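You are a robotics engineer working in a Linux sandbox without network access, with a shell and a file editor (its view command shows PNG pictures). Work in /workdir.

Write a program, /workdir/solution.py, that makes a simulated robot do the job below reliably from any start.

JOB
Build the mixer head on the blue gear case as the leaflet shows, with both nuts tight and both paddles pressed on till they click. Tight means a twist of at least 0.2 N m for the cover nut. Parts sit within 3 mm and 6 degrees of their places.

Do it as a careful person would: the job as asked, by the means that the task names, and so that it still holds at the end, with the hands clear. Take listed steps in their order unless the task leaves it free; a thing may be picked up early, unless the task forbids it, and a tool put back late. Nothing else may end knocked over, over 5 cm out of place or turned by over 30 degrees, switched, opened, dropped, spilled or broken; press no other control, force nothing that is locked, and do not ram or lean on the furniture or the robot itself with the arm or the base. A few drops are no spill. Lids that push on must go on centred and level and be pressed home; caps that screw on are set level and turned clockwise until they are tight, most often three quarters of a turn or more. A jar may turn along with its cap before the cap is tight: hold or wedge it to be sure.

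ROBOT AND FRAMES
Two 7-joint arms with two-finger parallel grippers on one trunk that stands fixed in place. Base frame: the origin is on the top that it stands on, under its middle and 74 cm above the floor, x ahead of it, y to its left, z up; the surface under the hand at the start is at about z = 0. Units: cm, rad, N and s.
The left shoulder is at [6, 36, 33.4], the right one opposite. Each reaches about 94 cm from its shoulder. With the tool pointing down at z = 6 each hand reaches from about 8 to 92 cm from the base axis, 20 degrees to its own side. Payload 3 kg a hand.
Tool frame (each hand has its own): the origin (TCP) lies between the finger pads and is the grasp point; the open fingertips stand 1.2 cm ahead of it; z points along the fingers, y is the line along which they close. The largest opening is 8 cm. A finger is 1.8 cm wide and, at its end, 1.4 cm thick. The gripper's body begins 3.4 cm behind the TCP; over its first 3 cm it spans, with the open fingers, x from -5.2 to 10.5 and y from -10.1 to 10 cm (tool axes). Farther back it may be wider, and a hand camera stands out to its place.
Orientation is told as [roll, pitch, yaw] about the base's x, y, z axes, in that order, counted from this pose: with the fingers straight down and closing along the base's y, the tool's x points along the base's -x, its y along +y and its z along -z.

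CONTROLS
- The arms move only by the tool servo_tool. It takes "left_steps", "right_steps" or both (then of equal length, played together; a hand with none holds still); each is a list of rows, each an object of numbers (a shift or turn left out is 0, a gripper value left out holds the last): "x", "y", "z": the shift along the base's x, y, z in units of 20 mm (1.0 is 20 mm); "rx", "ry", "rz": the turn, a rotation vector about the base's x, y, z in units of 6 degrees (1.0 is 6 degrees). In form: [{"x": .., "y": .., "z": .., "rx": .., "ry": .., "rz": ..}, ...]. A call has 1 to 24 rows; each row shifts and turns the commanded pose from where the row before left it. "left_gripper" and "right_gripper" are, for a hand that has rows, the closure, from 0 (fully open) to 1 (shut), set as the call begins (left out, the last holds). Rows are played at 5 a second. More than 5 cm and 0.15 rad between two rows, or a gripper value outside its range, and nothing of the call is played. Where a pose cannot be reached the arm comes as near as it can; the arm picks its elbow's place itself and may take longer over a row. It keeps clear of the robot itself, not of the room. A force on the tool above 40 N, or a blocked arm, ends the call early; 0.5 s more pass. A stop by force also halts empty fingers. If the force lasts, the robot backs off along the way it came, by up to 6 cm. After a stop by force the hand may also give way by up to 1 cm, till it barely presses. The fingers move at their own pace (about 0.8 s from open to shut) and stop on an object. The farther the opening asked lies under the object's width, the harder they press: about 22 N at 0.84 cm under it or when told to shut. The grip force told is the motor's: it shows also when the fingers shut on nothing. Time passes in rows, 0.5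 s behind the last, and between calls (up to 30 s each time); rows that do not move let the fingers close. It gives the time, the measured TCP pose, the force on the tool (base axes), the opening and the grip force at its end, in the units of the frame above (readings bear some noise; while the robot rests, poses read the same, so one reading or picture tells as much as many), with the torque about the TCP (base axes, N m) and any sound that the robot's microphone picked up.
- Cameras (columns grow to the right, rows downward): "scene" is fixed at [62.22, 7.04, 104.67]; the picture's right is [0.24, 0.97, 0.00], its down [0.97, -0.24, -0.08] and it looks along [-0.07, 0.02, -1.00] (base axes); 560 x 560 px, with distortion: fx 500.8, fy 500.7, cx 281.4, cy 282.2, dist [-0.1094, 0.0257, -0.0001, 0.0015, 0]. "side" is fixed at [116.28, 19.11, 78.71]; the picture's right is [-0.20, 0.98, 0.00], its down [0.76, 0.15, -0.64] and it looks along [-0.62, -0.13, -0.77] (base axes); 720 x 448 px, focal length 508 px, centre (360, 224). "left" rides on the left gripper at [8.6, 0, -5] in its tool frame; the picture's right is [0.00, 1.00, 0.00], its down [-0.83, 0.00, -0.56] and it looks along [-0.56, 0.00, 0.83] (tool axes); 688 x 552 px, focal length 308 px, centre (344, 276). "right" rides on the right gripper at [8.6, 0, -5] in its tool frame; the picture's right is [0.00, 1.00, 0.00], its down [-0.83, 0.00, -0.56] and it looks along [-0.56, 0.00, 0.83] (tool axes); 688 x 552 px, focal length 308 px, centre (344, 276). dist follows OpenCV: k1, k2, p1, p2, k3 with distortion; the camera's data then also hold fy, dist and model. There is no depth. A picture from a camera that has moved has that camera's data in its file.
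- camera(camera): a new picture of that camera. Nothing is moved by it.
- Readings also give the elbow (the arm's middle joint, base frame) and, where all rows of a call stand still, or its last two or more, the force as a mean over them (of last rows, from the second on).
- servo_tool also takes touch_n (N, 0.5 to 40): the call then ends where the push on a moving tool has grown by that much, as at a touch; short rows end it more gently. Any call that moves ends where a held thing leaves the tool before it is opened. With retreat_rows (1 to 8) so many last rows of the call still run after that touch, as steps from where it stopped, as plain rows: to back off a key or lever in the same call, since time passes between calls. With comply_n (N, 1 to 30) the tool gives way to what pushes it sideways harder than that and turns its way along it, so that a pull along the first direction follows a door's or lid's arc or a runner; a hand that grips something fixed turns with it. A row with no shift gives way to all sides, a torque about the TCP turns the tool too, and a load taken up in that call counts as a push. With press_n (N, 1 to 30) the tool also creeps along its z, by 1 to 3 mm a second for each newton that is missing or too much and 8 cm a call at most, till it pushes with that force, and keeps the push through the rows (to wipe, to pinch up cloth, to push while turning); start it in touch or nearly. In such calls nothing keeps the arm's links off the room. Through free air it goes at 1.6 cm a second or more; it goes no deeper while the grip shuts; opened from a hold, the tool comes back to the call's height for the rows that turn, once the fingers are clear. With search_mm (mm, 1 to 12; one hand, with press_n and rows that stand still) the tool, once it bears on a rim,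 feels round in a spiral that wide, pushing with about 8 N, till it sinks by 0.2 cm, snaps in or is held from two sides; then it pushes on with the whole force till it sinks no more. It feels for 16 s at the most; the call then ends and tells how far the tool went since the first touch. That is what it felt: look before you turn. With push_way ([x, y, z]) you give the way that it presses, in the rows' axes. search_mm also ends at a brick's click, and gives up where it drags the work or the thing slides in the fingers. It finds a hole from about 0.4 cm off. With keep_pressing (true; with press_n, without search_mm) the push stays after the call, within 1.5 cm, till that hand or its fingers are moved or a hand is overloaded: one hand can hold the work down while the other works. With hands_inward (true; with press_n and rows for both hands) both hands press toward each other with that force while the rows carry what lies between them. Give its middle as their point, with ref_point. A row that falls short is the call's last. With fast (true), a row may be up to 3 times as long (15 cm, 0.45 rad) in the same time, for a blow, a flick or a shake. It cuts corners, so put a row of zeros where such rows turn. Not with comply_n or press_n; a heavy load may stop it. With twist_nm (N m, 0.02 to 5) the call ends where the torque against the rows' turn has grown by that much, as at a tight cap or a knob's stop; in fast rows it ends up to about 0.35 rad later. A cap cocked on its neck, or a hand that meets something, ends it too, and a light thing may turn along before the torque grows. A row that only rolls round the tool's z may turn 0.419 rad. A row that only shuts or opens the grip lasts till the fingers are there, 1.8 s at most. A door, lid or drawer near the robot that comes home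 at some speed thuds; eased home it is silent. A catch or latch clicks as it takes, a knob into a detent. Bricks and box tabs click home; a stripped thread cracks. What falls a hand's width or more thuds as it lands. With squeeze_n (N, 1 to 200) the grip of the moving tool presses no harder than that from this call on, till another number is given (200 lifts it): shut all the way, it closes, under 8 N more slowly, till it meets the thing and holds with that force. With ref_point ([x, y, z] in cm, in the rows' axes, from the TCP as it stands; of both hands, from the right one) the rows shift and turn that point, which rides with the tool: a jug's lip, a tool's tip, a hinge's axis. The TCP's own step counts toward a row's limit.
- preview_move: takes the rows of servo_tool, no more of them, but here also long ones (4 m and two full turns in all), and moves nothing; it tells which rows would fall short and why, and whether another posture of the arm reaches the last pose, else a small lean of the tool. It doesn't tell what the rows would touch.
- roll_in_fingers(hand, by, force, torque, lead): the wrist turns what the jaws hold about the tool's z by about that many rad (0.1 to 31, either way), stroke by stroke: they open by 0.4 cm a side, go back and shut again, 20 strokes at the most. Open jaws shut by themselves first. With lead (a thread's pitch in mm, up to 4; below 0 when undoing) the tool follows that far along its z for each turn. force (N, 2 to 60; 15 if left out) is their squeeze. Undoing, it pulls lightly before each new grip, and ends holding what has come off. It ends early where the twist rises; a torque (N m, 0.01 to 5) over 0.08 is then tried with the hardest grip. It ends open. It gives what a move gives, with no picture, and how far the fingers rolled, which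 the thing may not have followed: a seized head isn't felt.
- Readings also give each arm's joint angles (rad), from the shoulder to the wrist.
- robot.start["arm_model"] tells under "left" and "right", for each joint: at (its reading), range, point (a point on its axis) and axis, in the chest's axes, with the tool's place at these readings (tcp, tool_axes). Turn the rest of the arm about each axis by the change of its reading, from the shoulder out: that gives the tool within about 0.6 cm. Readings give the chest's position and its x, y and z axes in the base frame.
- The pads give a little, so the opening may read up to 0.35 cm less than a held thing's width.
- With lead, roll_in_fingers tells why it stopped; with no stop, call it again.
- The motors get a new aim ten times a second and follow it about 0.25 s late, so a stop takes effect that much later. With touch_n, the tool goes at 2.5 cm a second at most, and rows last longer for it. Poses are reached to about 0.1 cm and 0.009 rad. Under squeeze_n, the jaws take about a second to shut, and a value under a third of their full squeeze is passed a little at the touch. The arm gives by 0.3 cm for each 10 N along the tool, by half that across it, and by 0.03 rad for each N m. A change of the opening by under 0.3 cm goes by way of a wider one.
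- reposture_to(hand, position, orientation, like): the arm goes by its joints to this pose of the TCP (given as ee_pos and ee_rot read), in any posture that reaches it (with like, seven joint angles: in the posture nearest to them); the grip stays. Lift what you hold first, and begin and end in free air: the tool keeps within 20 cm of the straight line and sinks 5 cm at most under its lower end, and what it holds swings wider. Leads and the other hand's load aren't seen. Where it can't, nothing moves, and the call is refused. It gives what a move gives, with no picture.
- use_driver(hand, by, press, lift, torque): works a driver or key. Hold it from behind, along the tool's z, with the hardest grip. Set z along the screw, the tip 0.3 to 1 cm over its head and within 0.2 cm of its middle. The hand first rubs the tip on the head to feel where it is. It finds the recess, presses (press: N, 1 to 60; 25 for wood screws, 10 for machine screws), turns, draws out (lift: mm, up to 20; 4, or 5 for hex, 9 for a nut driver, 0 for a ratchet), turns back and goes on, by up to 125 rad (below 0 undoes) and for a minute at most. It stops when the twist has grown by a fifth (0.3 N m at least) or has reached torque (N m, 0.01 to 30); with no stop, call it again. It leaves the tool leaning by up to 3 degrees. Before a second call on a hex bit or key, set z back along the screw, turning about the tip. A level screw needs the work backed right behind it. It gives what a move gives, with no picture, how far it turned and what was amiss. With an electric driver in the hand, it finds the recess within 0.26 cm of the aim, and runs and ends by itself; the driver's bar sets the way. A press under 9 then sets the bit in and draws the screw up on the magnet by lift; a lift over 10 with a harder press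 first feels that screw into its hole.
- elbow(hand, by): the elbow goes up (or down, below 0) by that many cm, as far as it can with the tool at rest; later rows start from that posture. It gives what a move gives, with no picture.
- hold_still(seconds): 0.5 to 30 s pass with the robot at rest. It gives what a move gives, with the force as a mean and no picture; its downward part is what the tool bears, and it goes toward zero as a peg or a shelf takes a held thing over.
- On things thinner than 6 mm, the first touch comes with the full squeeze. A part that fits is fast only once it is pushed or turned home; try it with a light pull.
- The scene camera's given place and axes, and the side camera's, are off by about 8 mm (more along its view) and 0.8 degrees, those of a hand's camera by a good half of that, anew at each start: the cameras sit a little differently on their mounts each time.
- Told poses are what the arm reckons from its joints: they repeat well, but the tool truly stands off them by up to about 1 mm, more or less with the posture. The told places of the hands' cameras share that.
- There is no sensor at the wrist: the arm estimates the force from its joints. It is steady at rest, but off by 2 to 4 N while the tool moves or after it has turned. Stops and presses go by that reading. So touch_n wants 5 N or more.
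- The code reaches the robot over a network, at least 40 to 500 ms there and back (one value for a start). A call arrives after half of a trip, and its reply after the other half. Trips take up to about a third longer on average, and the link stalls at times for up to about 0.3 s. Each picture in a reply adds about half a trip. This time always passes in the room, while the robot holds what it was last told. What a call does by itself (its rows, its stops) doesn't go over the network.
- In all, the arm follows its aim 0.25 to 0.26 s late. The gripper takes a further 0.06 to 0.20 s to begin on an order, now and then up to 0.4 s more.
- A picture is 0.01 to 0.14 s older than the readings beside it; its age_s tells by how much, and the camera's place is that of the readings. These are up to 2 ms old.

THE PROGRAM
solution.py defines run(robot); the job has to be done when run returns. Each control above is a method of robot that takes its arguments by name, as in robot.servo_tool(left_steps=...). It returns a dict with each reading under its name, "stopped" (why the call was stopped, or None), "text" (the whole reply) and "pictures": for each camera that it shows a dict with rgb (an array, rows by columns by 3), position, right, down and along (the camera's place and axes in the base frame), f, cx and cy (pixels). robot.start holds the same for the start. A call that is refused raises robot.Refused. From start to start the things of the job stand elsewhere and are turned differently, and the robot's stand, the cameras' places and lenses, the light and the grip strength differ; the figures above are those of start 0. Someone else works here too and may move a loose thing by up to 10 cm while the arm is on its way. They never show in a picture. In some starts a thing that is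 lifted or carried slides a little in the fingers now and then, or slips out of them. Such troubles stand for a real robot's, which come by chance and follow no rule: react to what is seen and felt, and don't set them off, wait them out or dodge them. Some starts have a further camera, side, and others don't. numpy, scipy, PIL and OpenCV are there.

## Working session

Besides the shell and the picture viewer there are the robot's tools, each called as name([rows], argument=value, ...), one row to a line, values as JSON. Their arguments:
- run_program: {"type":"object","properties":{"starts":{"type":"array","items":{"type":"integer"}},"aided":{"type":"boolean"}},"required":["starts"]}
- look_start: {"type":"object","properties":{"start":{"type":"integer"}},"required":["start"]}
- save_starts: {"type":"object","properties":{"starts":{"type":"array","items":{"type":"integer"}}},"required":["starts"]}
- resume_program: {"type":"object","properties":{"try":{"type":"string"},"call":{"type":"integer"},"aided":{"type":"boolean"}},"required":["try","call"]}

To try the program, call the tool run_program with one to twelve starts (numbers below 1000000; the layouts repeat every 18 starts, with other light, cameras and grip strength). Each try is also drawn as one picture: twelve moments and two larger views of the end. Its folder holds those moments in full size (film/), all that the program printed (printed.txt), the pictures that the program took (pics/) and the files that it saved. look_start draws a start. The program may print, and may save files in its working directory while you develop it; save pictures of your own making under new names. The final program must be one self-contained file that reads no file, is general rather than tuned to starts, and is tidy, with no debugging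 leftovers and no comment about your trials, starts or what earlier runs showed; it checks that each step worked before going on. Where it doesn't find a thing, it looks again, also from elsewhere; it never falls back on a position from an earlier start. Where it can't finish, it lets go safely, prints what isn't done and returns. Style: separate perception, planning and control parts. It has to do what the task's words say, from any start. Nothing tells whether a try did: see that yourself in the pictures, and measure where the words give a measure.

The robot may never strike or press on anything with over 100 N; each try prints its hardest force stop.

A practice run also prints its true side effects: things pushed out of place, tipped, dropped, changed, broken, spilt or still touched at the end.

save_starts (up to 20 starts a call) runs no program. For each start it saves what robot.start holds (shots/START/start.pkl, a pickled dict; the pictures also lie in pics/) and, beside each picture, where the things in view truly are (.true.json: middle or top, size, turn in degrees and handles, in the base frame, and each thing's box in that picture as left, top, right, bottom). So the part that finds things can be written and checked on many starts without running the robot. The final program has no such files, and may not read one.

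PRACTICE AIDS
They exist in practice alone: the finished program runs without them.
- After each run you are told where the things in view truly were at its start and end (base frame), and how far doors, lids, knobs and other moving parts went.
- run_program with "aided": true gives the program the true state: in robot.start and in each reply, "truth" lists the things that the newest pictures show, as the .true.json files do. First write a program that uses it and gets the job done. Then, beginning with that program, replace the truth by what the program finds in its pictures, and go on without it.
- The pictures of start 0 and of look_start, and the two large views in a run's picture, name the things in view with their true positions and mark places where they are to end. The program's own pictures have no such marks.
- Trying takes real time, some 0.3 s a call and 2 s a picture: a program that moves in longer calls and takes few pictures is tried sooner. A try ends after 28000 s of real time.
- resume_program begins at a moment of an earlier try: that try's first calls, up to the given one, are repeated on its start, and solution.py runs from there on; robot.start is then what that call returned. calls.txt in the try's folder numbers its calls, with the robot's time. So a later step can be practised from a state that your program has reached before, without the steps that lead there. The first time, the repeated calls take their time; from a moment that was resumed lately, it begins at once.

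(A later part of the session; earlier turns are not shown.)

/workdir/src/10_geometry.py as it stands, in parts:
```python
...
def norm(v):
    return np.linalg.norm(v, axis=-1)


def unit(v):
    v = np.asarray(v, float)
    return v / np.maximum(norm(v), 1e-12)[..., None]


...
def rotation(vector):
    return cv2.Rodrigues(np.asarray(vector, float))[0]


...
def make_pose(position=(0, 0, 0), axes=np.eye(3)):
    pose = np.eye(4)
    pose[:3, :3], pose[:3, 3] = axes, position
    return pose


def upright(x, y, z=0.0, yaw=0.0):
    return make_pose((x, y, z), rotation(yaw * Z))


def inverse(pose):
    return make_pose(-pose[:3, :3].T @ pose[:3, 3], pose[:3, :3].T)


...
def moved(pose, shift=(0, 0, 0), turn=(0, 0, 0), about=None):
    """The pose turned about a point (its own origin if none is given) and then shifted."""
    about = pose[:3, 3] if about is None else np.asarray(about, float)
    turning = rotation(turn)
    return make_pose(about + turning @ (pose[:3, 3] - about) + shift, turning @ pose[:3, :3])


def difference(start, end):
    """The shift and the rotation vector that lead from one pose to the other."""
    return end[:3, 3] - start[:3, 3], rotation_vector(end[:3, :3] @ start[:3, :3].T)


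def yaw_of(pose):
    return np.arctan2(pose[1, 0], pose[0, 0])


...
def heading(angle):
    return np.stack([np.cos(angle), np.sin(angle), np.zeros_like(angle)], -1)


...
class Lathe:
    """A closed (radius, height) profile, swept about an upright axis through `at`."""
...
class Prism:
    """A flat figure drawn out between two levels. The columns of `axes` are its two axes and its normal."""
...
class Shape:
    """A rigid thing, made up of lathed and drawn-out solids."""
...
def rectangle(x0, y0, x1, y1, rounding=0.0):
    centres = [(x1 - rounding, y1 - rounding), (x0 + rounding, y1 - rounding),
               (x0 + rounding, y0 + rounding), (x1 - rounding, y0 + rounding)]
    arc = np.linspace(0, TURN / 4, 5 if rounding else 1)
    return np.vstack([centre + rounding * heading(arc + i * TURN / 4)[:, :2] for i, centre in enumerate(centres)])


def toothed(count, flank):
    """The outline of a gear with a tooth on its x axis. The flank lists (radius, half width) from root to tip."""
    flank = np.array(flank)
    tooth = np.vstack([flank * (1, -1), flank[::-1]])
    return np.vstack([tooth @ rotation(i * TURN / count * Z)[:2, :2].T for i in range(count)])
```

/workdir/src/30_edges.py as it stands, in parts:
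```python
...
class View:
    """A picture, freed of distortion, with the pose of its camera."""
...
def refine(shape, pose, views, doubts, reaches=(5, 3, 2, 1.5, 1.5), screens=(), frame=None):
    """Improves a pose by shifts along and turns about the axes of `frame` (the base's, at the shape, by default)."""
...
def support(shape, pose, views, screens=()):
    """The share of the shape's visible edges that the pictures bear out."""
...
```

View /workdir/v/a.png

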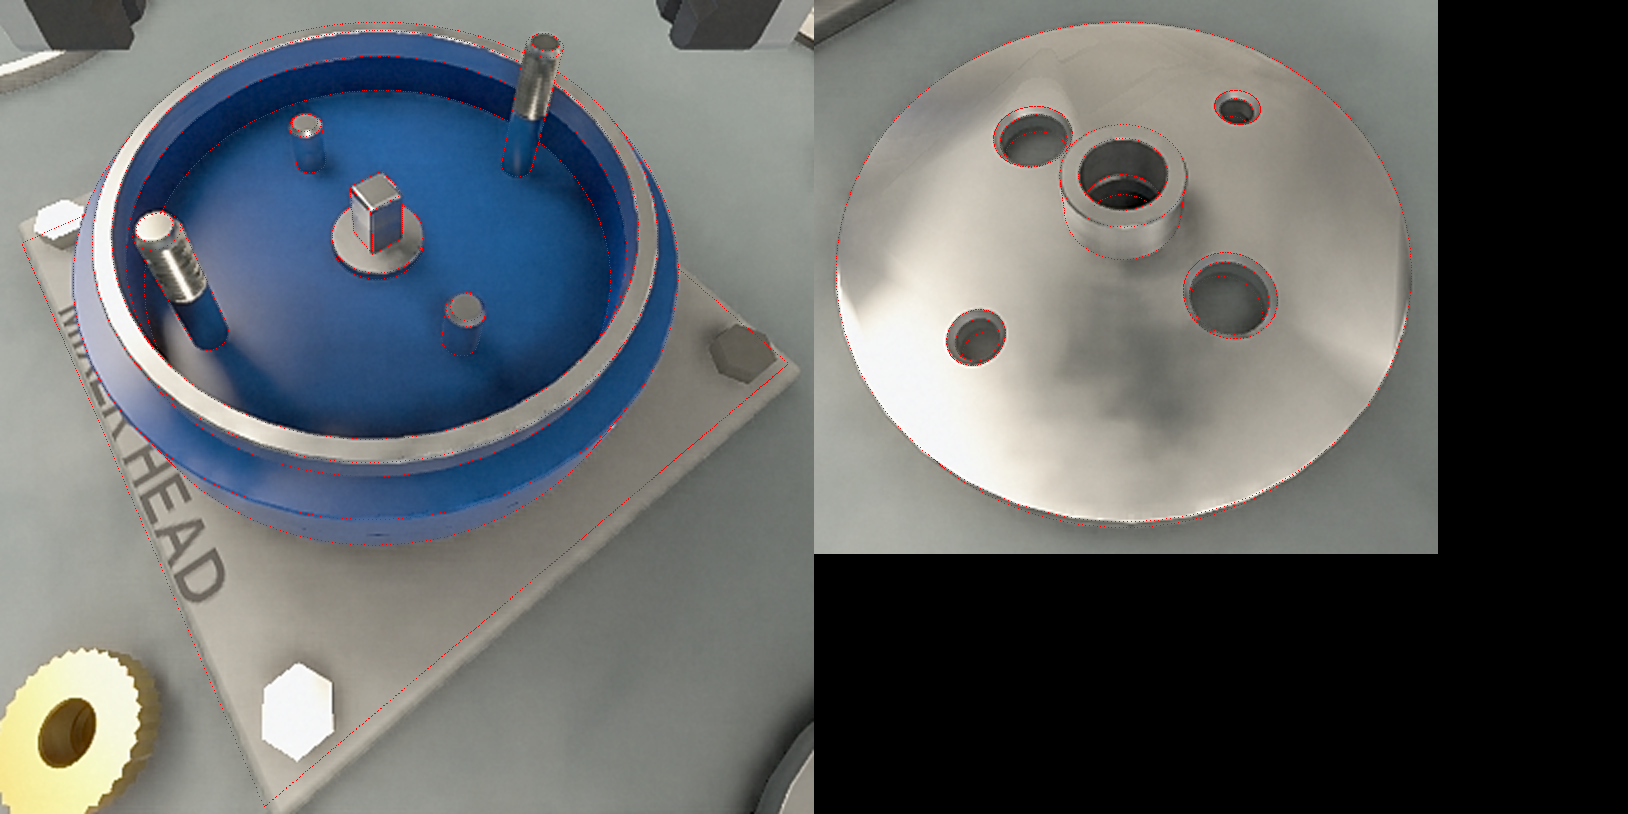

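View /workdir/v/b.png

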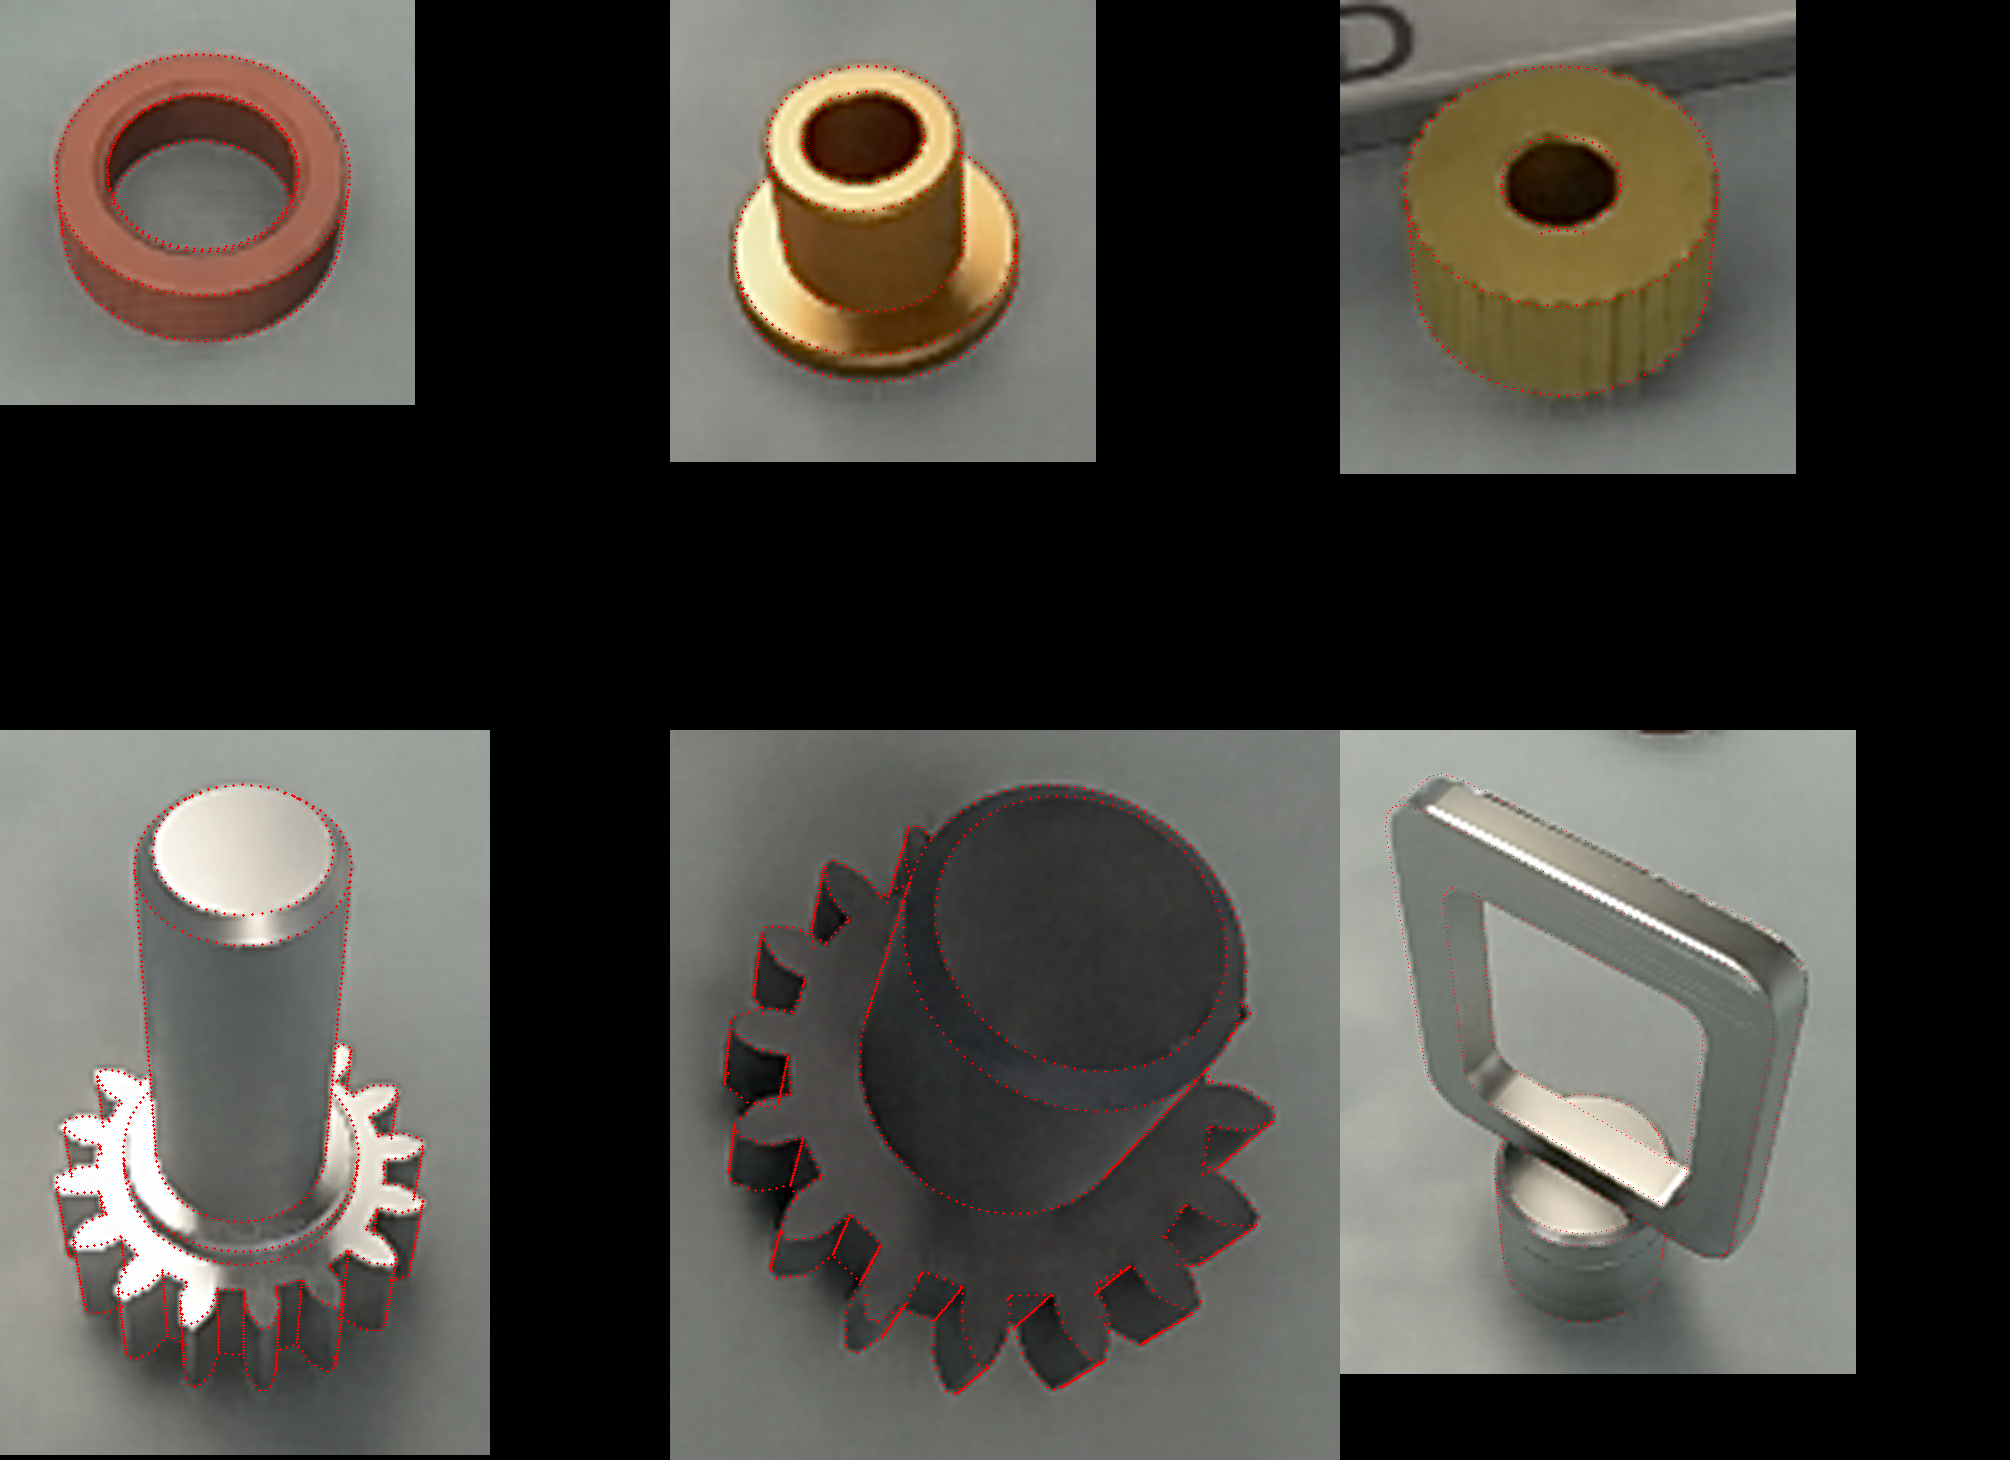

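```bash
cd /workdir; cat > src/20_models.py <<'E'

# ======================================================================================================================
# Models of the parts and of the robot. A part's origin is the middle of its foot; its z axis points up when it is fitted.
# ======================================================================================================================

TEETH = 16
PINS = [(3.2, 0.0), (-3.2, 0.0)]
STUDS = [(0.0, 4.4), (0.0, -4.4)]


def disc(x, y, radius):
    return np.array([x, y]) + radius * heading(np.linspace(0, TURN, 96, endpoint=False))[:, :2]


def post(radius, low, high, chamfer=0.0, at=(0, 0)):
    shoulder = [(radius, high - chamfer)] if chamfer else []
    return Lathe([(0, low), (radius, low), *shoulder, (radius - chamfer, high), (0, high)], at)


def tube(inner, outer, low, high):
    return Lathe([(inner, low), (outer, low), (outer, high), (inner, high)])


def block(x0, x1, y0, y1, z0, z1):
    return Prism([rectangle(x0, y0, x1, y1)], z0, z1)


def gear_wheel(height):
    return Prism([toothed(TEETH, [(1.36, 0.146), (1.58, 0.138), (1.76, 0.042)])], 0, height)


CASE = Shape(
    Lathe([(0, 2), (6.58, 2), (6.58, 4.2), (5.92, 4.2), (5.89, 5), (5.5, 5), (5.5, 4.2), (5.5, 3), (0, 3)]),
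    *[post(0.4, 3, 4.4, 0.08, at) for at in PINS], *[post(0.4, 3, 6.8, 0.1, at) for at in STUDS],
    block(-0.41, 0.41, -0.41, 0.41, 3.28, 4.88), post(1.09, 3, 3.28))
PLATE = Shape(block(-7.8, 7.8, -7.8, 7.8, 0, 0.6),
              *[post(0.7, 0.6, 1.1, at=at) for at in itertools.product((-6.6, 6.6), repeat=2)])
HOLDER = Shape(block(-3, 3, -6.5, 6.5, 0, 1.2), *[post(0.75, 1.2, 2.4, at=(0, y)) for y in (-3.5, 3.5)])
BUSH = Shape(Lathe([(0.43, 0), (1.07, 0), (1.07, 0.32), (0.68, 0.32), (0.68, 1.51), (0.43, 1.51)]))
SUN = Shape(gear_wheel(1.25), post(0.9, 1.25, 3.7, 0.15))
PLANET = Shape(gear_wheel(1.3), post(1.1, 1.3, 1.54), post(0.8, 1.54, 5.5, 0.15))
RING = Shape(Lathe([(5.98, 0), (6.59, 0), (6.59, 0.79), (6.13, 0.79), (5.98, 0.65)]))
COVER = Shape(
    Prism([disc(0, 0, 6.58), disc(0, 0, 0.96), *[disc(*at, 1.0) for at in PINS], *[disc(*at, 0.6) for at in STUDS]],
          0, 0.84),
    *[Lathe([(0.86, 0.1), (1.05, 0.1), (1.0, 0.84), (0.86, 0.69)], at) for at in PINS],
    *[Lathe([(0.46, 0.1), (0.65, 0.1), (0.6, 0.84), (0.46, 0.69)], at) for at in STUDS], tube(0.96, 1.38, 0.84, 2.24))
NUT = Shape(tube(0.44, 1.17, 0.64, 1.8), tube(0.44, 0.85, 0, 0.64))
SEAL = Shape(Lathe([(0.82, 0.15), (0.95, 0), (1.15, 0), (1.25, 0.12), (1.25, 0.9), (0.82, 0.88)]))
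PADDLE = Shape(post(1.13, 0, 2.24, 0.11),
               Prism([rectangle(-2.29, 2.24, 2.29, 7.22, 0.53), rectangle(-1.6, 2.87, 1.6, 6.46, 0.38)], -0.29, 0.29,
                     np.column_stack([X, Z, Y])))

E
cat > dev/base1.py <<'E'
np.set_printoptions(suppress=True,precision=2,linewidth=200)
import pickle
R0=np.diag([-1.,1,-1])
MOUNT=make_pose([0.165,-0.019,0.652],rotation([-0.0058,-0.0027,0.0043]))
def tool(x,y,z,yaw): return make_pose((x,y,z),rotation(yaw*Z)@R0)
KNOWN=None
class B:
    def __init__(s,r,h='left'): s.r=r; s.last=r.start; s.h=h; s.D=[]; s.keys=set(k for k in r.start if k.startswith(('left','right','chest','clock')))
    def call(s,n,tag='',**k):
        o=getattr(s.r,n)(**k); s.last=o; h=s.h
        extra=[l for l in o['text'].split('\n') if l.split(':')[0] not in s.keys and 'joints allow' not in l]
        if tag or extra: print(f"{o['clock']:.0f} {tag}",o[h+'_ee_pos'],o[h+'_ee_rot'],'F',o[h+'_contact_force'],o[h+'_moment'][2],'w',o[h+'_gripper_width'],o[h+'_grip_force'],*extra)
        return o
    @property
    def T(s): return make_pose(s.last[s.h+'_ee_pos'],Rotation.from_euler('xyz',s.last[s.h+'_ee_rot']).as_matrix()@R0)
    def rel(s,d=(0,0,0),w=(0,0,0),grip=None,step=4.,turn=.14,hold=0,tag='',**k):
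        d=np.array(d,float);w=np.array(w,float)
        n=max(1,int(np.ceil(max(norm(d)/step,norm(w)/turn))))
        rows=[dict(zip(('x','y','z','rx','ry','rz'),map(float,np.r_[d/n/2,np.degrees(w)/n/6])))]*n+[{}]*hold
        if grip is not None: k[s.h+'_gripper']=1-grip/8
        while rows:
            o=s.call('servo_tool',tag,**{s.h+'_steps':rows[:24]},**k); rows=rows[24:]
            if o['stopped']: break
        return o
    def move(s,T,**k): return s.rel(*difference(s.T,T),**k)
    def fine(s,T,n=3):
        for i in range(n):
            s.move(T); d,w=difference(s.T,T); 
            if norm(d)<.03 and norm(w)<.005: break
        print('   fine',i,d*10,w*1000)
    def view(s,tag):
        p=s.r.camera(camera=s.h)['pictures'][s.h]; v=View(p); v.pose=v.told@MOUNT; v.tool=s.T; v.opening=s.last[s.h+'_gripper_width']
        s.D.append((tag,s.h,p,{k:x for k,x in s.last.items() if k not in('pictures','text')}))
        w=v.opening/2
        v.screens=[(Shape(block(-.9,.9,w,w+1.5,-3.5,1.1),block(-.9,.9,-w-1.5,-w,-3.5,1.1)),v.tool)]
        return v
    def truth(s,name,near):
        o=s.r.camera(camera='side') if not any(t['name']==name for t in s.last['truth']) else s.last
        t=min([t for t in o['truth'] if t['name']==name] or [dict(centre=[0,0,0],yaw=0,tilt=0,foot_top_z=0)],key=lambda t:norm(np.array(t['centre'][:2])-near[:2])); print('   truth',name,t['centre'],t['yaw'],t['tilt'],t['foot_top_z']); return t
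    def pick(s,name,sh,P,gz,yaw,width,off=(0,0),squeeze=200):
        o=np.array([*off,0])
        s.move(moved(s.T,[0,0,max(0,14-s.T[2,3])]))
        s.move(tool(*(P[:3,3]+o)[:2],14,yaw),grip=8)
        s.move(tool(*(P[:3,3]+o)[:2],P[2,3]+sh.height+2.5,yaw))
        v=s.view(name+' pre'); P=refine(sh,P,[v],[.3,.3,0,0,0,.1],screens=v.screens); print('   seen',P[:3,3],np.degrees(yaw_of(P)))
        s.move(tool(*(P[:3,3]+o)[:2],P[2,3]+sh.height+1.5,yaw),grip=width+1.2,hold=2)
        s.fine(tool(*(P[:3,3]+o)[:2],P[2,3]+gz,yaw))
        s.rel(grip=0,hold=3,tag='grip',squeeze_n=squeeze)
        H=inverse(s.T)@P; print('   plan',H[:3,3])
        s.rel([0,0,3],step=1.5,tag='lift')
        return s.held(name+' held',sh,H)[0]
    def held(s,tag,sh,H):
        v=s.view(tag); P=refine(sh,v.tool@H,[v],[.2,.1,.1,.03,.05,.1],screens=v.screens,frame=v.tool); H=inverse(v.tool)@P
        print('   held',H[:3,3],'axis',H[:2,2]*1000,'sup',round(support(sh,P,[v],v.screens),2)); return H,v
    def hover(s,name,sh,H,goal,yaw,hz,C,sym=True,others=(),high=14):
        s.move(moved(s.T,[0,0,high-s.T[2,3]]))
        s.move(tool(*(goal@inverse(H))[:2,3],high,yaw) if not sym else tool(*goal[:2,3],high,yaw))
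        if sym: goal=upright(*goal[:3,3],yaw_of(s.T@H))
        s.move(moved(goal,[0,0,hz])@inverse(H))
        H,v=s.held(name+' hover',sh,H)
        C2=refine(CASE,C,[v],[.2,.2,.1,0,0,.01],(3,2,1.5,1.5),screens=v.screens+[(sh,v.tool@H)]+list(others)); print('   case',C2[:3,3])
        goal=C2@inverse(C)@goal
        s.fine(moved(goal,[0,0,hz])@inverse(H)); print('   seat tool at',(goal@inverse(H))[:3,3])
        return H,goal
C=upright(59.08,-1.99)
E
cat > dev/e3.py <<'E'
def run(robot):
    b=B(robot,'right'); b.move(tool(35,-40,45,0)); b=B(robot); b.rel(tag='zero')
    try:
        b.move(tool(60,20,15,0),tag='to 60,20,15')
        for i in range(3): b.rel(tag='zero')
        for i in range(6): b.rel([.03,0,0],tag='+.03')
        b.call('hold_still','hold3',seconds=3)
        for i,(P,x) in enumerate((((63.05,18.35),3.2),((67.8,17.6),-3.2))):
            H=b.pick('bush',BUSH,upright(*P),1.65,0,1.4)
            H,g=b.hover('bush',BUSH,H,C@upright(x,0,3),0,1.8,C)
            if i==0:
                for k in range(7): b.rel([0,0,-.3],tag='down')
            else: b.rel([0,0,-2.3],step=.2,touch_n=7,tag='touch')
            b.truth('bronze bush',g[:3,3]); b.rel(tag='zero'); b.rel(grip=2.2,hold=2,tag='open'); b.rel([0,0,5],tag='up'); b.view('after'); b.rel(); b.truth('bronze bush',g[:3,3])
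        H=b.pick('sun',SUN,upright(56.66,16.82,0,.31),2.7,.31,1.8)
        H,g=b.hover('sun',SUN,H,C@upright(0,0,3.3,-TURN/16),-TURN/16,2,C,False)
        b.rel([0,0,-2.3],step=.15,touch_n=7,tag='touch wrong'); b.truth('sun gear',g[:3,3])
        b.fine(moved(g,[0,0,2])@inverse(H)); g=moved(g,turn=Z*TURN/16); b.fine(moved(g,[0,0,2])@inverse(H))
        b.rel([0,0,-2.3],step=.15,touch_n=7,tag='touch right'); b.truth('sun gear',g[:3,3])
        b.rel(grip=2.6,hold=2,tag='open'); b.rel([0,0,5],tag='up'); b.view('after'); b.rel(); b.truth('sun gear',g[:3,3])
        for P,x in ((upright(77.23,25.8,0,np.radians(-10)),3.2),(upright(81.2,17.3,0,np.radians(-2.5)),-3.2)):
            H=b.pick('planet',PLANET,P,3.4,yaw_of(P)-TURN/32,1.6)
            H,g=b.hover('planet',PLANET,H,C@upright(x,0,3.3,TURN/32),0,1.8,C,False,[(SUN,C@upright(0,0,3.3))])
            b.rel([0,0,-2.2],step=.15,touch_n=7,tag='touch'); b.truth('planet gear',g[:3,3])
            b.rel(grip=2.6,hold=2,tag='open'); b.rel([0,0,5],tag='up'); b.view('after'); b.rel(); b.truth('planet gear',g[:3,3])
    finally: pickle.dump(b.D,open('data.pkl','wb'))
E
cat src/{00,10,20,30}*.py dev/base1.py dev/e3.py > solution.py
```

```text
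(no output)
```

run_program(starts=[0], aided=true)

```text
start 0: the program ran to its end; ended at 148 s after 142 calls; force stops 0; side effects: none; picture: runs/004_start0/film.png
truly, at the start (base frame, cm): sun gear middle [56.6, 16.8, 1.8], turned 18.0 degrees; bronze bush middle [63.0, 18.4, 0.8], turned -138.0 degrees; planet gear middle [77.1, 25.8, 2.8], turned -145.0 degrees; shaft seal middle [36.0, 8.5, 0.5], turned -81.0 degrees; bronze bush middle [67.7, 17.6, 0.8], turned 46.0 degrees; planet gear middle [81.1, 17.3, 2.8], turned 110.0 degrees; shaft seal middle [54.0, -17.9, 0.5], turned -88.0 degrees; sealing ring middle [80.6, 3.0, 0.4], turned -19.0 degrees; gear cover middle [39.8, -3.3, 1.1], turned 180.0 degrees; cover nut middle [54.1, 7.6, 0.9], turned -131.0 degrees; mixing paddle middle [24.5, 13.8, 3.6], turned -143.0 degrees; cover nut middle [31.4, -17.6, 0.9], turned 167.0 degrees; mixing paddle middle [25.6, -2.3, 3.6], turned -2.0 degrees; leaflet middle [63.6, -31.6, 13.3], turned 180.0 degrees
truly, at the end (base frame, cm): sun gear middle [59.0, -2.0, 5.1], turned 0.0 degrees; bronze bush middle [62.2, -2.0, 3.8], turned -140.0 degrees; planet gear middle [62.3, -2.0, 6.1], turned -124.0 degrees; shaft seal middle [36.0, 8.5, 0.5], turned -81.0 degrees; bronze bush middle [55.8, -2.0, 3.8], turned 46.0 degrees; planet gear middle [55.8, -2.1, 6.1], turned 124.0 degrees; shaft seal middle [54.0, -17.9, 0.5], turned -88.0 degrees; sealing ring middle [80.6, 3.0, 0.4], turned -19.0 degrees; gear cover middle [39.8, -3.3, 1.1], turned 180.0 degrees; cover nut middle [54.1, 7.6, 0.9], turned -131.0 degrees; mixing paddle middle [24.5, 13.8, 3.6], turned -143.0 degrees; cover nut middle [31.4, -17.6, 0.9], turned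 167.0 degrees; mixing paddle middle [25.6, -2.3, 3.6], turned -2.0 degrees; leaflet middle [63.6, -31.6, 13.3], turned 180.0 degrees; paddle holder middle [19.6, -4.3, 1.2], turned 162.0 degrees
held [-0.02 -0.05  3.43] axis [-3.5   1.47] sup 0.65
   case [59.1  -1.98 -0.  ]
   fine 1 [ 0.   -0.01  0.01] [-3.53 -1.5  -1.65]
   seat tool at [62.27 -1.95  6.73]
120 touch [62.31, -1.91, 6.73] [0.002, -0.008, 0.002] F [-0.3, 2.5, -1.5] -0.04 w 1.58 21.8 stopped in row 15 (left hand): the force on the tool changed by as much as was asked; the commanded pose now lies on the row's line, as far along as the tool got
   truth planet gear [62.2, -2.0, 6.0] -124.0 0 [3.3, 8.8]
121 open [62.31, -1.91, 6.73] [0.003, -0.008, 0.002] F [0.5, 1.7, -1.2] -0.04 w 2.58 0.0 left_mean force: [0.24, 2.16, -1.63] right_mean force: [-0.22, 1.59, -0.28]
122 up [62.24, -1.92, 11.72] [0.002, -0.008, 0.002] F [0.0, -0.4, -1.6] -0.12 w 2.58 0.1
123  [62.25, -1.94, 11.75] [0.002, -0.008, 0.002] F [0.0, 0.5, -1.6] -0.13 w 2.58 0.1 left_mean force: [0.16, 0.2, -1.76] right_mean force: [0.23, 1.67, 0.28]
   truth planet gear [62.3, -2.0, 6.1] -124.0 0 [3.3, 8.8]
   seen [81.2  17.32  0.  ] -2.67307226470287
128  [81.19, 17.26, 6.97] [0.004, 0.005, -0.237] F [1.0, 0.5, -3.0] 0.1 w 2.82 0.1 left_mean force: [0.52, 0.45, -1.98] right_mean force: [-0.07, -0.42, 1.15]
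   fine 2 [ 0.25  0.44 -0.2 ] [-1.95  4.6   6.01]
133 grip [81.2, 17.29, 3.45] [-0.005, -0.006, -0.246] F [0.0, 0.9, 0.1] -0.02 w 1.58 21.6 left_mean force: [0.4, 0.82, -0.44] right_mean force: [1.41, -0.09, 0.98]
   plan [0.02 0.05 3.45]
134 lift [81.19, 17.28, 6.37] [-0.005, -0.004, -0.244] F [-0.2, 0.1, -1.5] 0.04 w 1.58 21.9
   held [-0.02  0.03  3.42] axis [-3.98 -4.01] sup 0.72
   held [ 0.04 -0.    3.44] axis [-5.24 -5.06] sup 0.72
   case [59.11 -1.99 -0.01]
   fine 2 [ 0.2  -0.19 -0.33] [-0.06 -0.24 -6.92]
   seat tool at [55.93 -1.97  6.74]
145 touch [55.93, -2.02, 6.75] [-0.005, -0.005, 0.007] F [-0.8, -1.8, -0.5] 0.2 w 1.58 22.3 stopped in row 15 (left hand): the force on the tool changed by as much as was asked; the commanded pose now lies on the row's line, as far along as the tool got
   truth planet gear [55.8, -2.1, 6.0] 124.0 0 [3.3, 8.8]
146 open [55.93, -2.02, 6.75] [-0.005, -0.005, 0.007] F [0.7, -2.0, -0.9] 0.18 w 2.58 0.1 left_mean force: [0.04, -1.93, -0.81] right_mean force: [0.51, 0.42, -0.36]
147 up [55.92, -2.0, 11.75] [-0.005, -0.005, 0.009] F [0.1, -2.7, -0.9] 0.08 w 2.58 0.0
148  [55.92, -2.01, 11.71] [-0.005, -0.005, 0.007] F [0.7, -1.6, -1.0] 0.08 w 2.58 0.0 left_mean force: [0.53, -2.07, -0.6] right_mean force: [0.55, 0.69, -0.15]
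   truth planet gear [55.8, -2.1, 6.1] 124.0 0 [3.3, 8.8]
```

```bash
cd /workdir/runs; head -c 7000 004*/printed.txt
```

```text
3 zero [60.61, 21.9, 32.04] [0.0, 0.002, 0.0] F [-0.7, -0.4, -0.5] -0.05 w 8.01 0.0 left_mean force: [-0.6, -0.25, -0.45] right_mean force: [0.65, 0.13, -0.28]
4 to 60,20,15 [60.06, 19.97, 15.06] [0.0, 0.002, 0.001] F [-0.4, 0.3, 0.2] -0.02 w 8.01 0.1
5 zero [59.99, 19.98, 14.99] [0.0, 0.002, 0.001] F [0.2, -1.3, 0.8] 0.04 w 8.01 0.1 left_mean force: [0.14, -0.91, 0.6] right_mean force: [0.2, 1.16, 0.36]
6 zero [59.99, 19.98, 14.99] [0.0, 0.002, 0.001] F [-0.5, -1.3, 0.4] 0.03 w 8.01 0.0 left_mean force: [-0.11, -1.15, 0.63] right_mean force: [0.34, 1.2, 0.16]
7 zero [59.99, 19.98, 14.99] [0.0, 0.002, 0.001] F [-1.6, -1.3, 0.7] 0.01 w 8.01 0.0 left_mean force: [-1.28, -1.39, 0.55] right_mean force: [0.3, 1.29, 0.21]
8 +.03 [59.99, 19.98, 14.99] [0.0, 0.002, 0.001] F [-1.7, -1.4, 0.4] 0.01 w 8.01 0.1
8 +.03 [60.09, 19.98, 14.98] [0.0, 0.002, 0.001] F [0.8, -0.4, -0.7] 0.0 w 8.01 0.1
9 +.03 [60.1, 19.98, 15.0] [0.0, 0.002, 0.001] F [0.6, 0.4, -1.1] -0.01 w 8.01 0.0
10 +.03 [60.1, 20.06, 14.99] [0.0, 0.002, 0.001] F [0.8, -1.3, -0.9] -0.04 w 8.01 0.0
11 +.03 [60.1, 20.06, 14.99] [0.0, 0.002, 0.001] F [0.7, -1.0, -1.2] -0.02 w 8.01 0.0
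12 +.03 [60.2, 20.02, 15.0] [0.0, 0.002, 0.001] F [-2.0, 0.4, -0.3] 0.01 w 8.01 0.0
15 hold3 [60.21, 20.02, 15.01] [0.0, 0.002, 0.001] F [-1.0, -0.4, -1.0] -0.01 w 8.01 0.1 left_mean force: [-1.04, 0.07, -1.26] right_mean force: [0.37, 1.87, 0.03]
16  [60.21, 20.02, 15.01] [0.0, 0.002, 0.001] F [-0.8, -0.5, -0.8] 0.0 w 8.01 0.0 left_mean force: [-0.85, -0.36, -1.09] right_mean force: [0.36, 2.24, 0.11]
   seen [63.03 18.37  0.  ] 3.574908531957531e-05
20  [62.93, 18.38, 2.97] [0.0, -0.002, 0.0] F [-0.6, 0.2, 0.6] -0.09 w 2.57 0.0 left_mean force: [-0.54, -0.06, -0.07] right_mean force: [2.03, 1.11, 0.72]
   fine 2 [ 0.14 -0.21  0.1 ] [ 0. -2.  0.]
24 grip [63.0, 18.37, 1.7] [0.0, 0.002, 0.0] F [0.3, 1.2, -0.4] -0.04 w 1.33 22.3 left_mean force: [-0.36, 1.22, -0.61] right_mean force: [1.64, 1.13, 0.2]
   plan [-0.04 -0.    1.7 ]
25 lift [63.01, 18.37, 4.66] [0.0, 0.004, 0.0] F [1.2, -0.5, -1.4] -0.25 w 1.33 22.2
   held [-0.1  -0.01  1.7 ] axis [-11.9    2.32] sup 0.79
   held [-0.05  0.    1.77] axis [-21.5   -0.03] sup 0.74
   case [59.09 -1.97 -0.01]
   fine 2 [-0.81  0.54 -1.13] [ 2.96  2.51 -3.7 ]
   seat tool at [62.2  -1.98  4.76]
33 down [62.27, -2.01, 6.32] [-0.003, -0.024, 0.004] F [0.2, 1.6, -2.1] -0.05 w 1.33 22.0
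34 down [62.29, -2.03, 6.0] [-0.003, -0.024, 0.004] F [-0.2, -1.0, -0.2] -0.05 w 1.33 21.6
35 down [62.29, -2.03, 5.95] [-0.003, -0.024, 0.004] F [-1.3, 0.1, 3.6] -0.04 w 1.33 21.9
36 down [62.3, -2.01, 5.44] [-0.003, -0.024, 0.004] F [1.8, 2.1, 0.0] -0.03 w 1.33 21.6
36 down [62.29, -1.99, 5.14] [-0.003, -0.024, 0.004] F [-1.1, -0.3, -0.1] -0.06 w 1.33 22.1
37 down [62.28, -1.98, 4.88] [-0.003, -0.024, 0.004] F [-0.9, 1.5, -1.4] -0.04 w 1.33 22.3
38 down [62.26, -1.99, 4.71] [-0.003, -0.026, 0.004] F [-1.6, 1.2, 3.2] 0.0 w 1.33 22.2
   truth bronze bush [62.2, -2.0, 3.8] -140.0 2 [3.0, 4.6]
39 zero [62.26, -1.99, 4.7] [-0.003, -0.026, 0.004] F [-1.8, 1.9, 3.1] -0.01 w 1.31 21.9 left_mean force: [-1.85, 1.58, 3.11] right_mean force: [-0.27, 0.83, -0.22]
41 open [62.26, -1.98, 4.69] [-0.004, -0.024, 0.004] F [-0.3, 1.3, 0.0] -0.03 w 2.21 0.0 left_mean force: [-0.66, 1.56, 0.39] right_mean force: [-0.2, 1.32, -0.64]
42 up [62.2, -2.0, 9.57] [-0.004, -0.024, 0.004] F [0.5, 0.0, -3.1] -0.08 w 2.21 0.1
43  [62.23, -2.0, 9.55] [-0.004, -0.024, 0.004] F [0.8, -0.4, -2.6] -0.08 w 2.21 0.1 left_mean force: [0.55, -0.14, -2.73] right_mean force: [0.45, 1.79, 0.21]
   truth bronze bush [62.2, -2.0, 3.8] -141.0 0 [3.0, 4.5]
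   seen [67.74 17.62  0.  ] 4.056160748099098e-05
48  [67.69, 17.66, 2.96] [0.0, 0.005, -0.003] F [-0.8, -0.3, 0.3] 0.05 w 2.64 0.1 left_mean force: [-0.5, -0.31, 0.18] right_mean force: [-1.14, 0.54, 0.37]
   fine 2 [ 0.74  0.38 -0.5 ] [-4.99  7.01  2.98]
52 grip [67.75, 17.59, 1.66] [0.003, -0.005, -0.004] F [-0.9, -0.4, -0.8] -0.07 w 1.33 21.6 left_mean force: [-0.92, -0.22, -0.52] right_mean force: [-0.96, -0.02, -0.4]
   plan [0.01 0.02 1.66]
53 lift [67.69, 17.58, 4.64] [0.003, -0.003, -0.004] F [-0.4, -0.3, -2.9] -0.18 w 1.33 21.8
   held [-0.06  0.    1.67] axis [-24.63   1.83] sup 0.79
   held [-0.06 -0.04  1.69] axis [-25.78   3.5 ] sup 0.78
   case [59.09 -2.   -0.01]
   fine 2 [ 0.43 -0.06  0.43] [-3.49 -3.78 -0.25]
   seat tool at [55.78 -1.97  4.68]
63 touch [55.88, -1.99, 4.64] [0.007, -0.022, 0.0] F [-0.1, -0.1, 1.2] 0.01 w 1.33 22.0 stopped in row 12 (left hand): the force on the tool changed by as much as was asked; the commanded pose now lies on the row's line, as far along as the tool got
   truth bronze bush [55.8, -2.0, 3.8] 46.0 0 [3.0, 4.5]
64 zero [55.83, -1.97, 4.64] [0.007, -0.022, 0.0] F [3.6, 0.3, 0.4] -0.03 w 1.33 22.3 left_mean force: [2.62, -0.08, 0.47] right_mean force: [1.24, -0.66, 0.9]
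66 open [55.83, -1.97, 4.64] [0.007, -0.022, 0.0] F [1.3, -0.8, -0.3] -0.03 w 2.23 0.1 left_mean force: [1.73, -0.04, -0.06] right_mean force: [1.15, -0.53, 1.01]
66 up [55.77, -1.95, 9.67] [0.007, -0.022, 0.0] F [1.3, -0.1, -2.1] -0.22 w 2.23 0.1
68  [55.79, -1.96, 9.65] [0.007, -0.022, 0.0] F [1.0, -0.3, -2.0] -0.2 w 2.23 0.0 left_mean force: [1.42, -0.21, -1.45] right_mean force: [0.86, 0.29, 0.61]
   truth bronze bush [55.8, -2.0, 3.8] 46.0 0 [3.0, 4.5]
   seen [56.63 16.84  0.  ] 17.56298247111197
72  [56.55, 16.82, 5.24] [0.002, -0.002, 0.305] F [1.7, 0.8, 0.1] -0.06 w 3.04 0.0 left_mean force: [1.49, -0.3, 0.32] right_mean force: [0.55, 0.96, 0.3]
   fine 2 [ 0.35 -0.39 -0.3 ] [-5.37  0.37 -2.  ]
77 grip [56.58, 16.87, 2.72] [0.0, -0.009, 0.313] F [3.5, 0.6, -1.3] -0.16 w 1.79 22.4 left_mean force: [2.85, 0.46, -1.25] right_mean force: [0.6, -0.45, -0.24]
   plan [-0.01 -0.04  2.72]
78 lift [56.57, 16.87, 5.76] [0.0, -0.009, 0.313] F [3.8, 0.1, -2.7] -0.09 w 1.79 21.8
   held [-0.1  -0.09  2.76] axis [-8.33 -0.75] sup 0.72
   held [-0.07  0.    2.75] axis [-6.54 -1.29] sup 0.69
   case [59.09 -1.97 -0.  ]
   fine 2 [ 0.03 -0.15 -0.17] [ 0.87  5.55 -4.7 ]
   seat tool at [59.   -1.94  6.04]
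87 touch wrong [59.01, -1.98, 7.41] [0.0, -0.012, -0.386] F [0.1, 0.0, 0.3] 0.02 w 1.79 22.6 stopped in row 8 (left hand): the force on the tool changed by as much as was asked; the commanded pose now lies on the row's line, as far along as the tool got
   truth sun gear [59.0, -2.0, 6.6] -22.0 0 [4.7, 8.4]
   fine 2 [ 0.13 -0.05  0.03] [ 0.87  5.55 -4.7 ]
   fine 2 [ 0.06  0.8  -0.57] [0.71 0.46 5.02]
95 touch right [59.09, -2.03, 7.35] [-0.002, -0.007, -0.001] F [-1.3, 2.0, -0.4] 0.17 w 1.79 22.2 stopped in row 9 (left hand): the force on the tool changed by as much as was asked; the commanded pose now lies on the row's line, as far along as the tool got
   truth sun gear [59.1, -2.1, 6.5] 0.0 0 [4.7, 8.3]
96 open [59.09, -2.03, 7.35] [-0.002, -0.007, -0.001] F [-0.3, 0.5, 0.0] 0.14 w 2.58 0.0 left_mean force: [-0.73, 1.04, -0.23] right_mean force: [-0.66, 1.46, -0.9]
97 up [59.08, -1.98, 12.33] [-0.0
```

```bash
cd /workdir; python3 - <<'E'
s=open('dev/base1.py').read()
s=s.replace("s.D=[];","s.D=[]; s.cmd=s.T;")
s=s.replace("and 'joints allow' not in l]","and 'joints allow' not in l and 'mean force' not in l]")
s=s.replace("""            if o['stopped']: break
        return o
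    def move(s,T,**k): return s.rel(*difference(s.T,T),**k)""","""            if o['stopped']: break
        s.cmd=moved(s.cmd,d,w)
        if 'press_n' in k or 'comply_n' in k: s.cmd=s.T
        elif o['stopped']:
            e,r=difference(s.cmd,s.T); s.cmd=moved(s.cmd,unit(d)*(unit(d)@e),unit(w)*(unit(w)@r))
        return o
    def move(s,T,**k): return s.rel(*difference(s.cmd,T),**k)""")
s=s.replace("def fine(s,T,n=3)","def fine(s,T,n=1)").replace("s.move(moved(s.T,","s.move(moved(s.cmd,")
s=s.replace("return s.held(name+' held',sh,H)[0]","s.held(name+' held',sh,H); return H").replace("H,v=s.held(name+' hover',sh,H)","_,v=s.held(name+' hover',sh,H)")
s=s.replace("        s.rel([0,0,3],step=1.5,tag='lift')","        s.held(name+' gripped',sh,H); s.rel([0,0,3],step=1.5,tag='lift')")
open('dev/base1.py','w').write(s)
E
cat > dev/e4.py <<'E'
def run(robot):
    b=B(robot)
    gears=[(SUN,C@upright(0,0,3.3)),(PLANET,C@upright(3.2,0,3.3,TURN/32)),(PLANET,C@upright(-3.2,0,3.3,TURN/32))]
    try:
        b.rel([0,0,3]); b.move(tool(65,18,14,0),grip=2); b.move(tool(65,18,2,0)); b.rel([0,0,-1.5],step=.1,touch_n=6,tag='table')
        for i in range(3): b.rel([0,0,-.15],tag='push')
        b.rel([0,0,3])
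        o=6.285*heading(np.radians(135))
        H=b.pick('ring',RING,upright(80.74,2.95),1.45,TURN/8,.6,o[:2]); b.truth('sealing ring',b.T[:3,3])
        H,_=b.held('ring2',RING,H)
        H,g=b.hover('ring',RING,H,C@upright(0,0,4.2),TURN/8,1.3,C,False,gears); b.truth('sealing ring',b.T[:3,3])
        b.rel([0,0,-1.5],step=.1,touch_n=7,tag='touch'); b.truth('sealing ring',g[:3,3])
        b.rel(grip=1.4,hold=2,tag='open'); b.rel([0,0,5],tag='up'); b.view('after'); b.rel(); b.truth('sealing ring',g[:3,3])
        H=b.pick('cover',COVER,upright(39.93,-3.26),2.2,0,2.8); b.truth('gear cover',b.T[:3,3])
        H,g=b.hover('cover',COVER,H,C@upright(0,0,5),0,4.3,C,False,gears)
        b.rel([0,0,-4.8],step=.2,touch_n=12,tag='touch'); b.truth('gear cover',g[:3,3])
        b.rel(hold=5,press_n=10,tag='press'); b.truth('gear cover',g[:3,3])
        b.rel(grip=3.6,hold=2,tag='open'); b.rel([0,0,5],tag='up'); b.view('after'); b.rel(); b.truth('gear cover',g[:3,3])
        H=b.pick('nut',NUT,upright(54.22,7.61),1.85,-TURN/4,2.3)
        H,g=b.hover('nut',NUT,H,C@upright(0,4.4,5.84),-TURN/4,1.4,C,True,gears+[(COVER,C@upright(0,0,5)),(RING,C@upright(0,0,4.2))])
        b.rel([0,0,-1.5],step=.1,touch_n=7,tag='touch'); b.truth('cover nut',g[:3,3])
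        b.rel(hold=3,press_n=5,tag='press'); b.truth('cover nut',g[:3,3])
        for i in range(5):
            b.rel(w=[0,0,-.5],press_n=5,twist_nm=.3,tag='turn'); b.truth('cover nut',g[:3,3])
        b.rel(grip=3,hold=2); b.rel(w=[0,0,2.5],turn=.4)
        for i in range(5):
            o=b.call('roll_in_fingers','roll',hand='left',by=6.28,force=15,torque=.3,lead=1.25); b.truth('cover nut',g[:3,3])
        b.view('after')
    finally: pickle.dump(b.D,open('data.pkl','wb'))
E
cat src/{00,10,20,30}*.py dev/base1.py dev/e4.py > solution.py; tail -2 runs/004*/calls.txt
```

```text
141 147.2 s camera
142 148.1 s servo_tool
```

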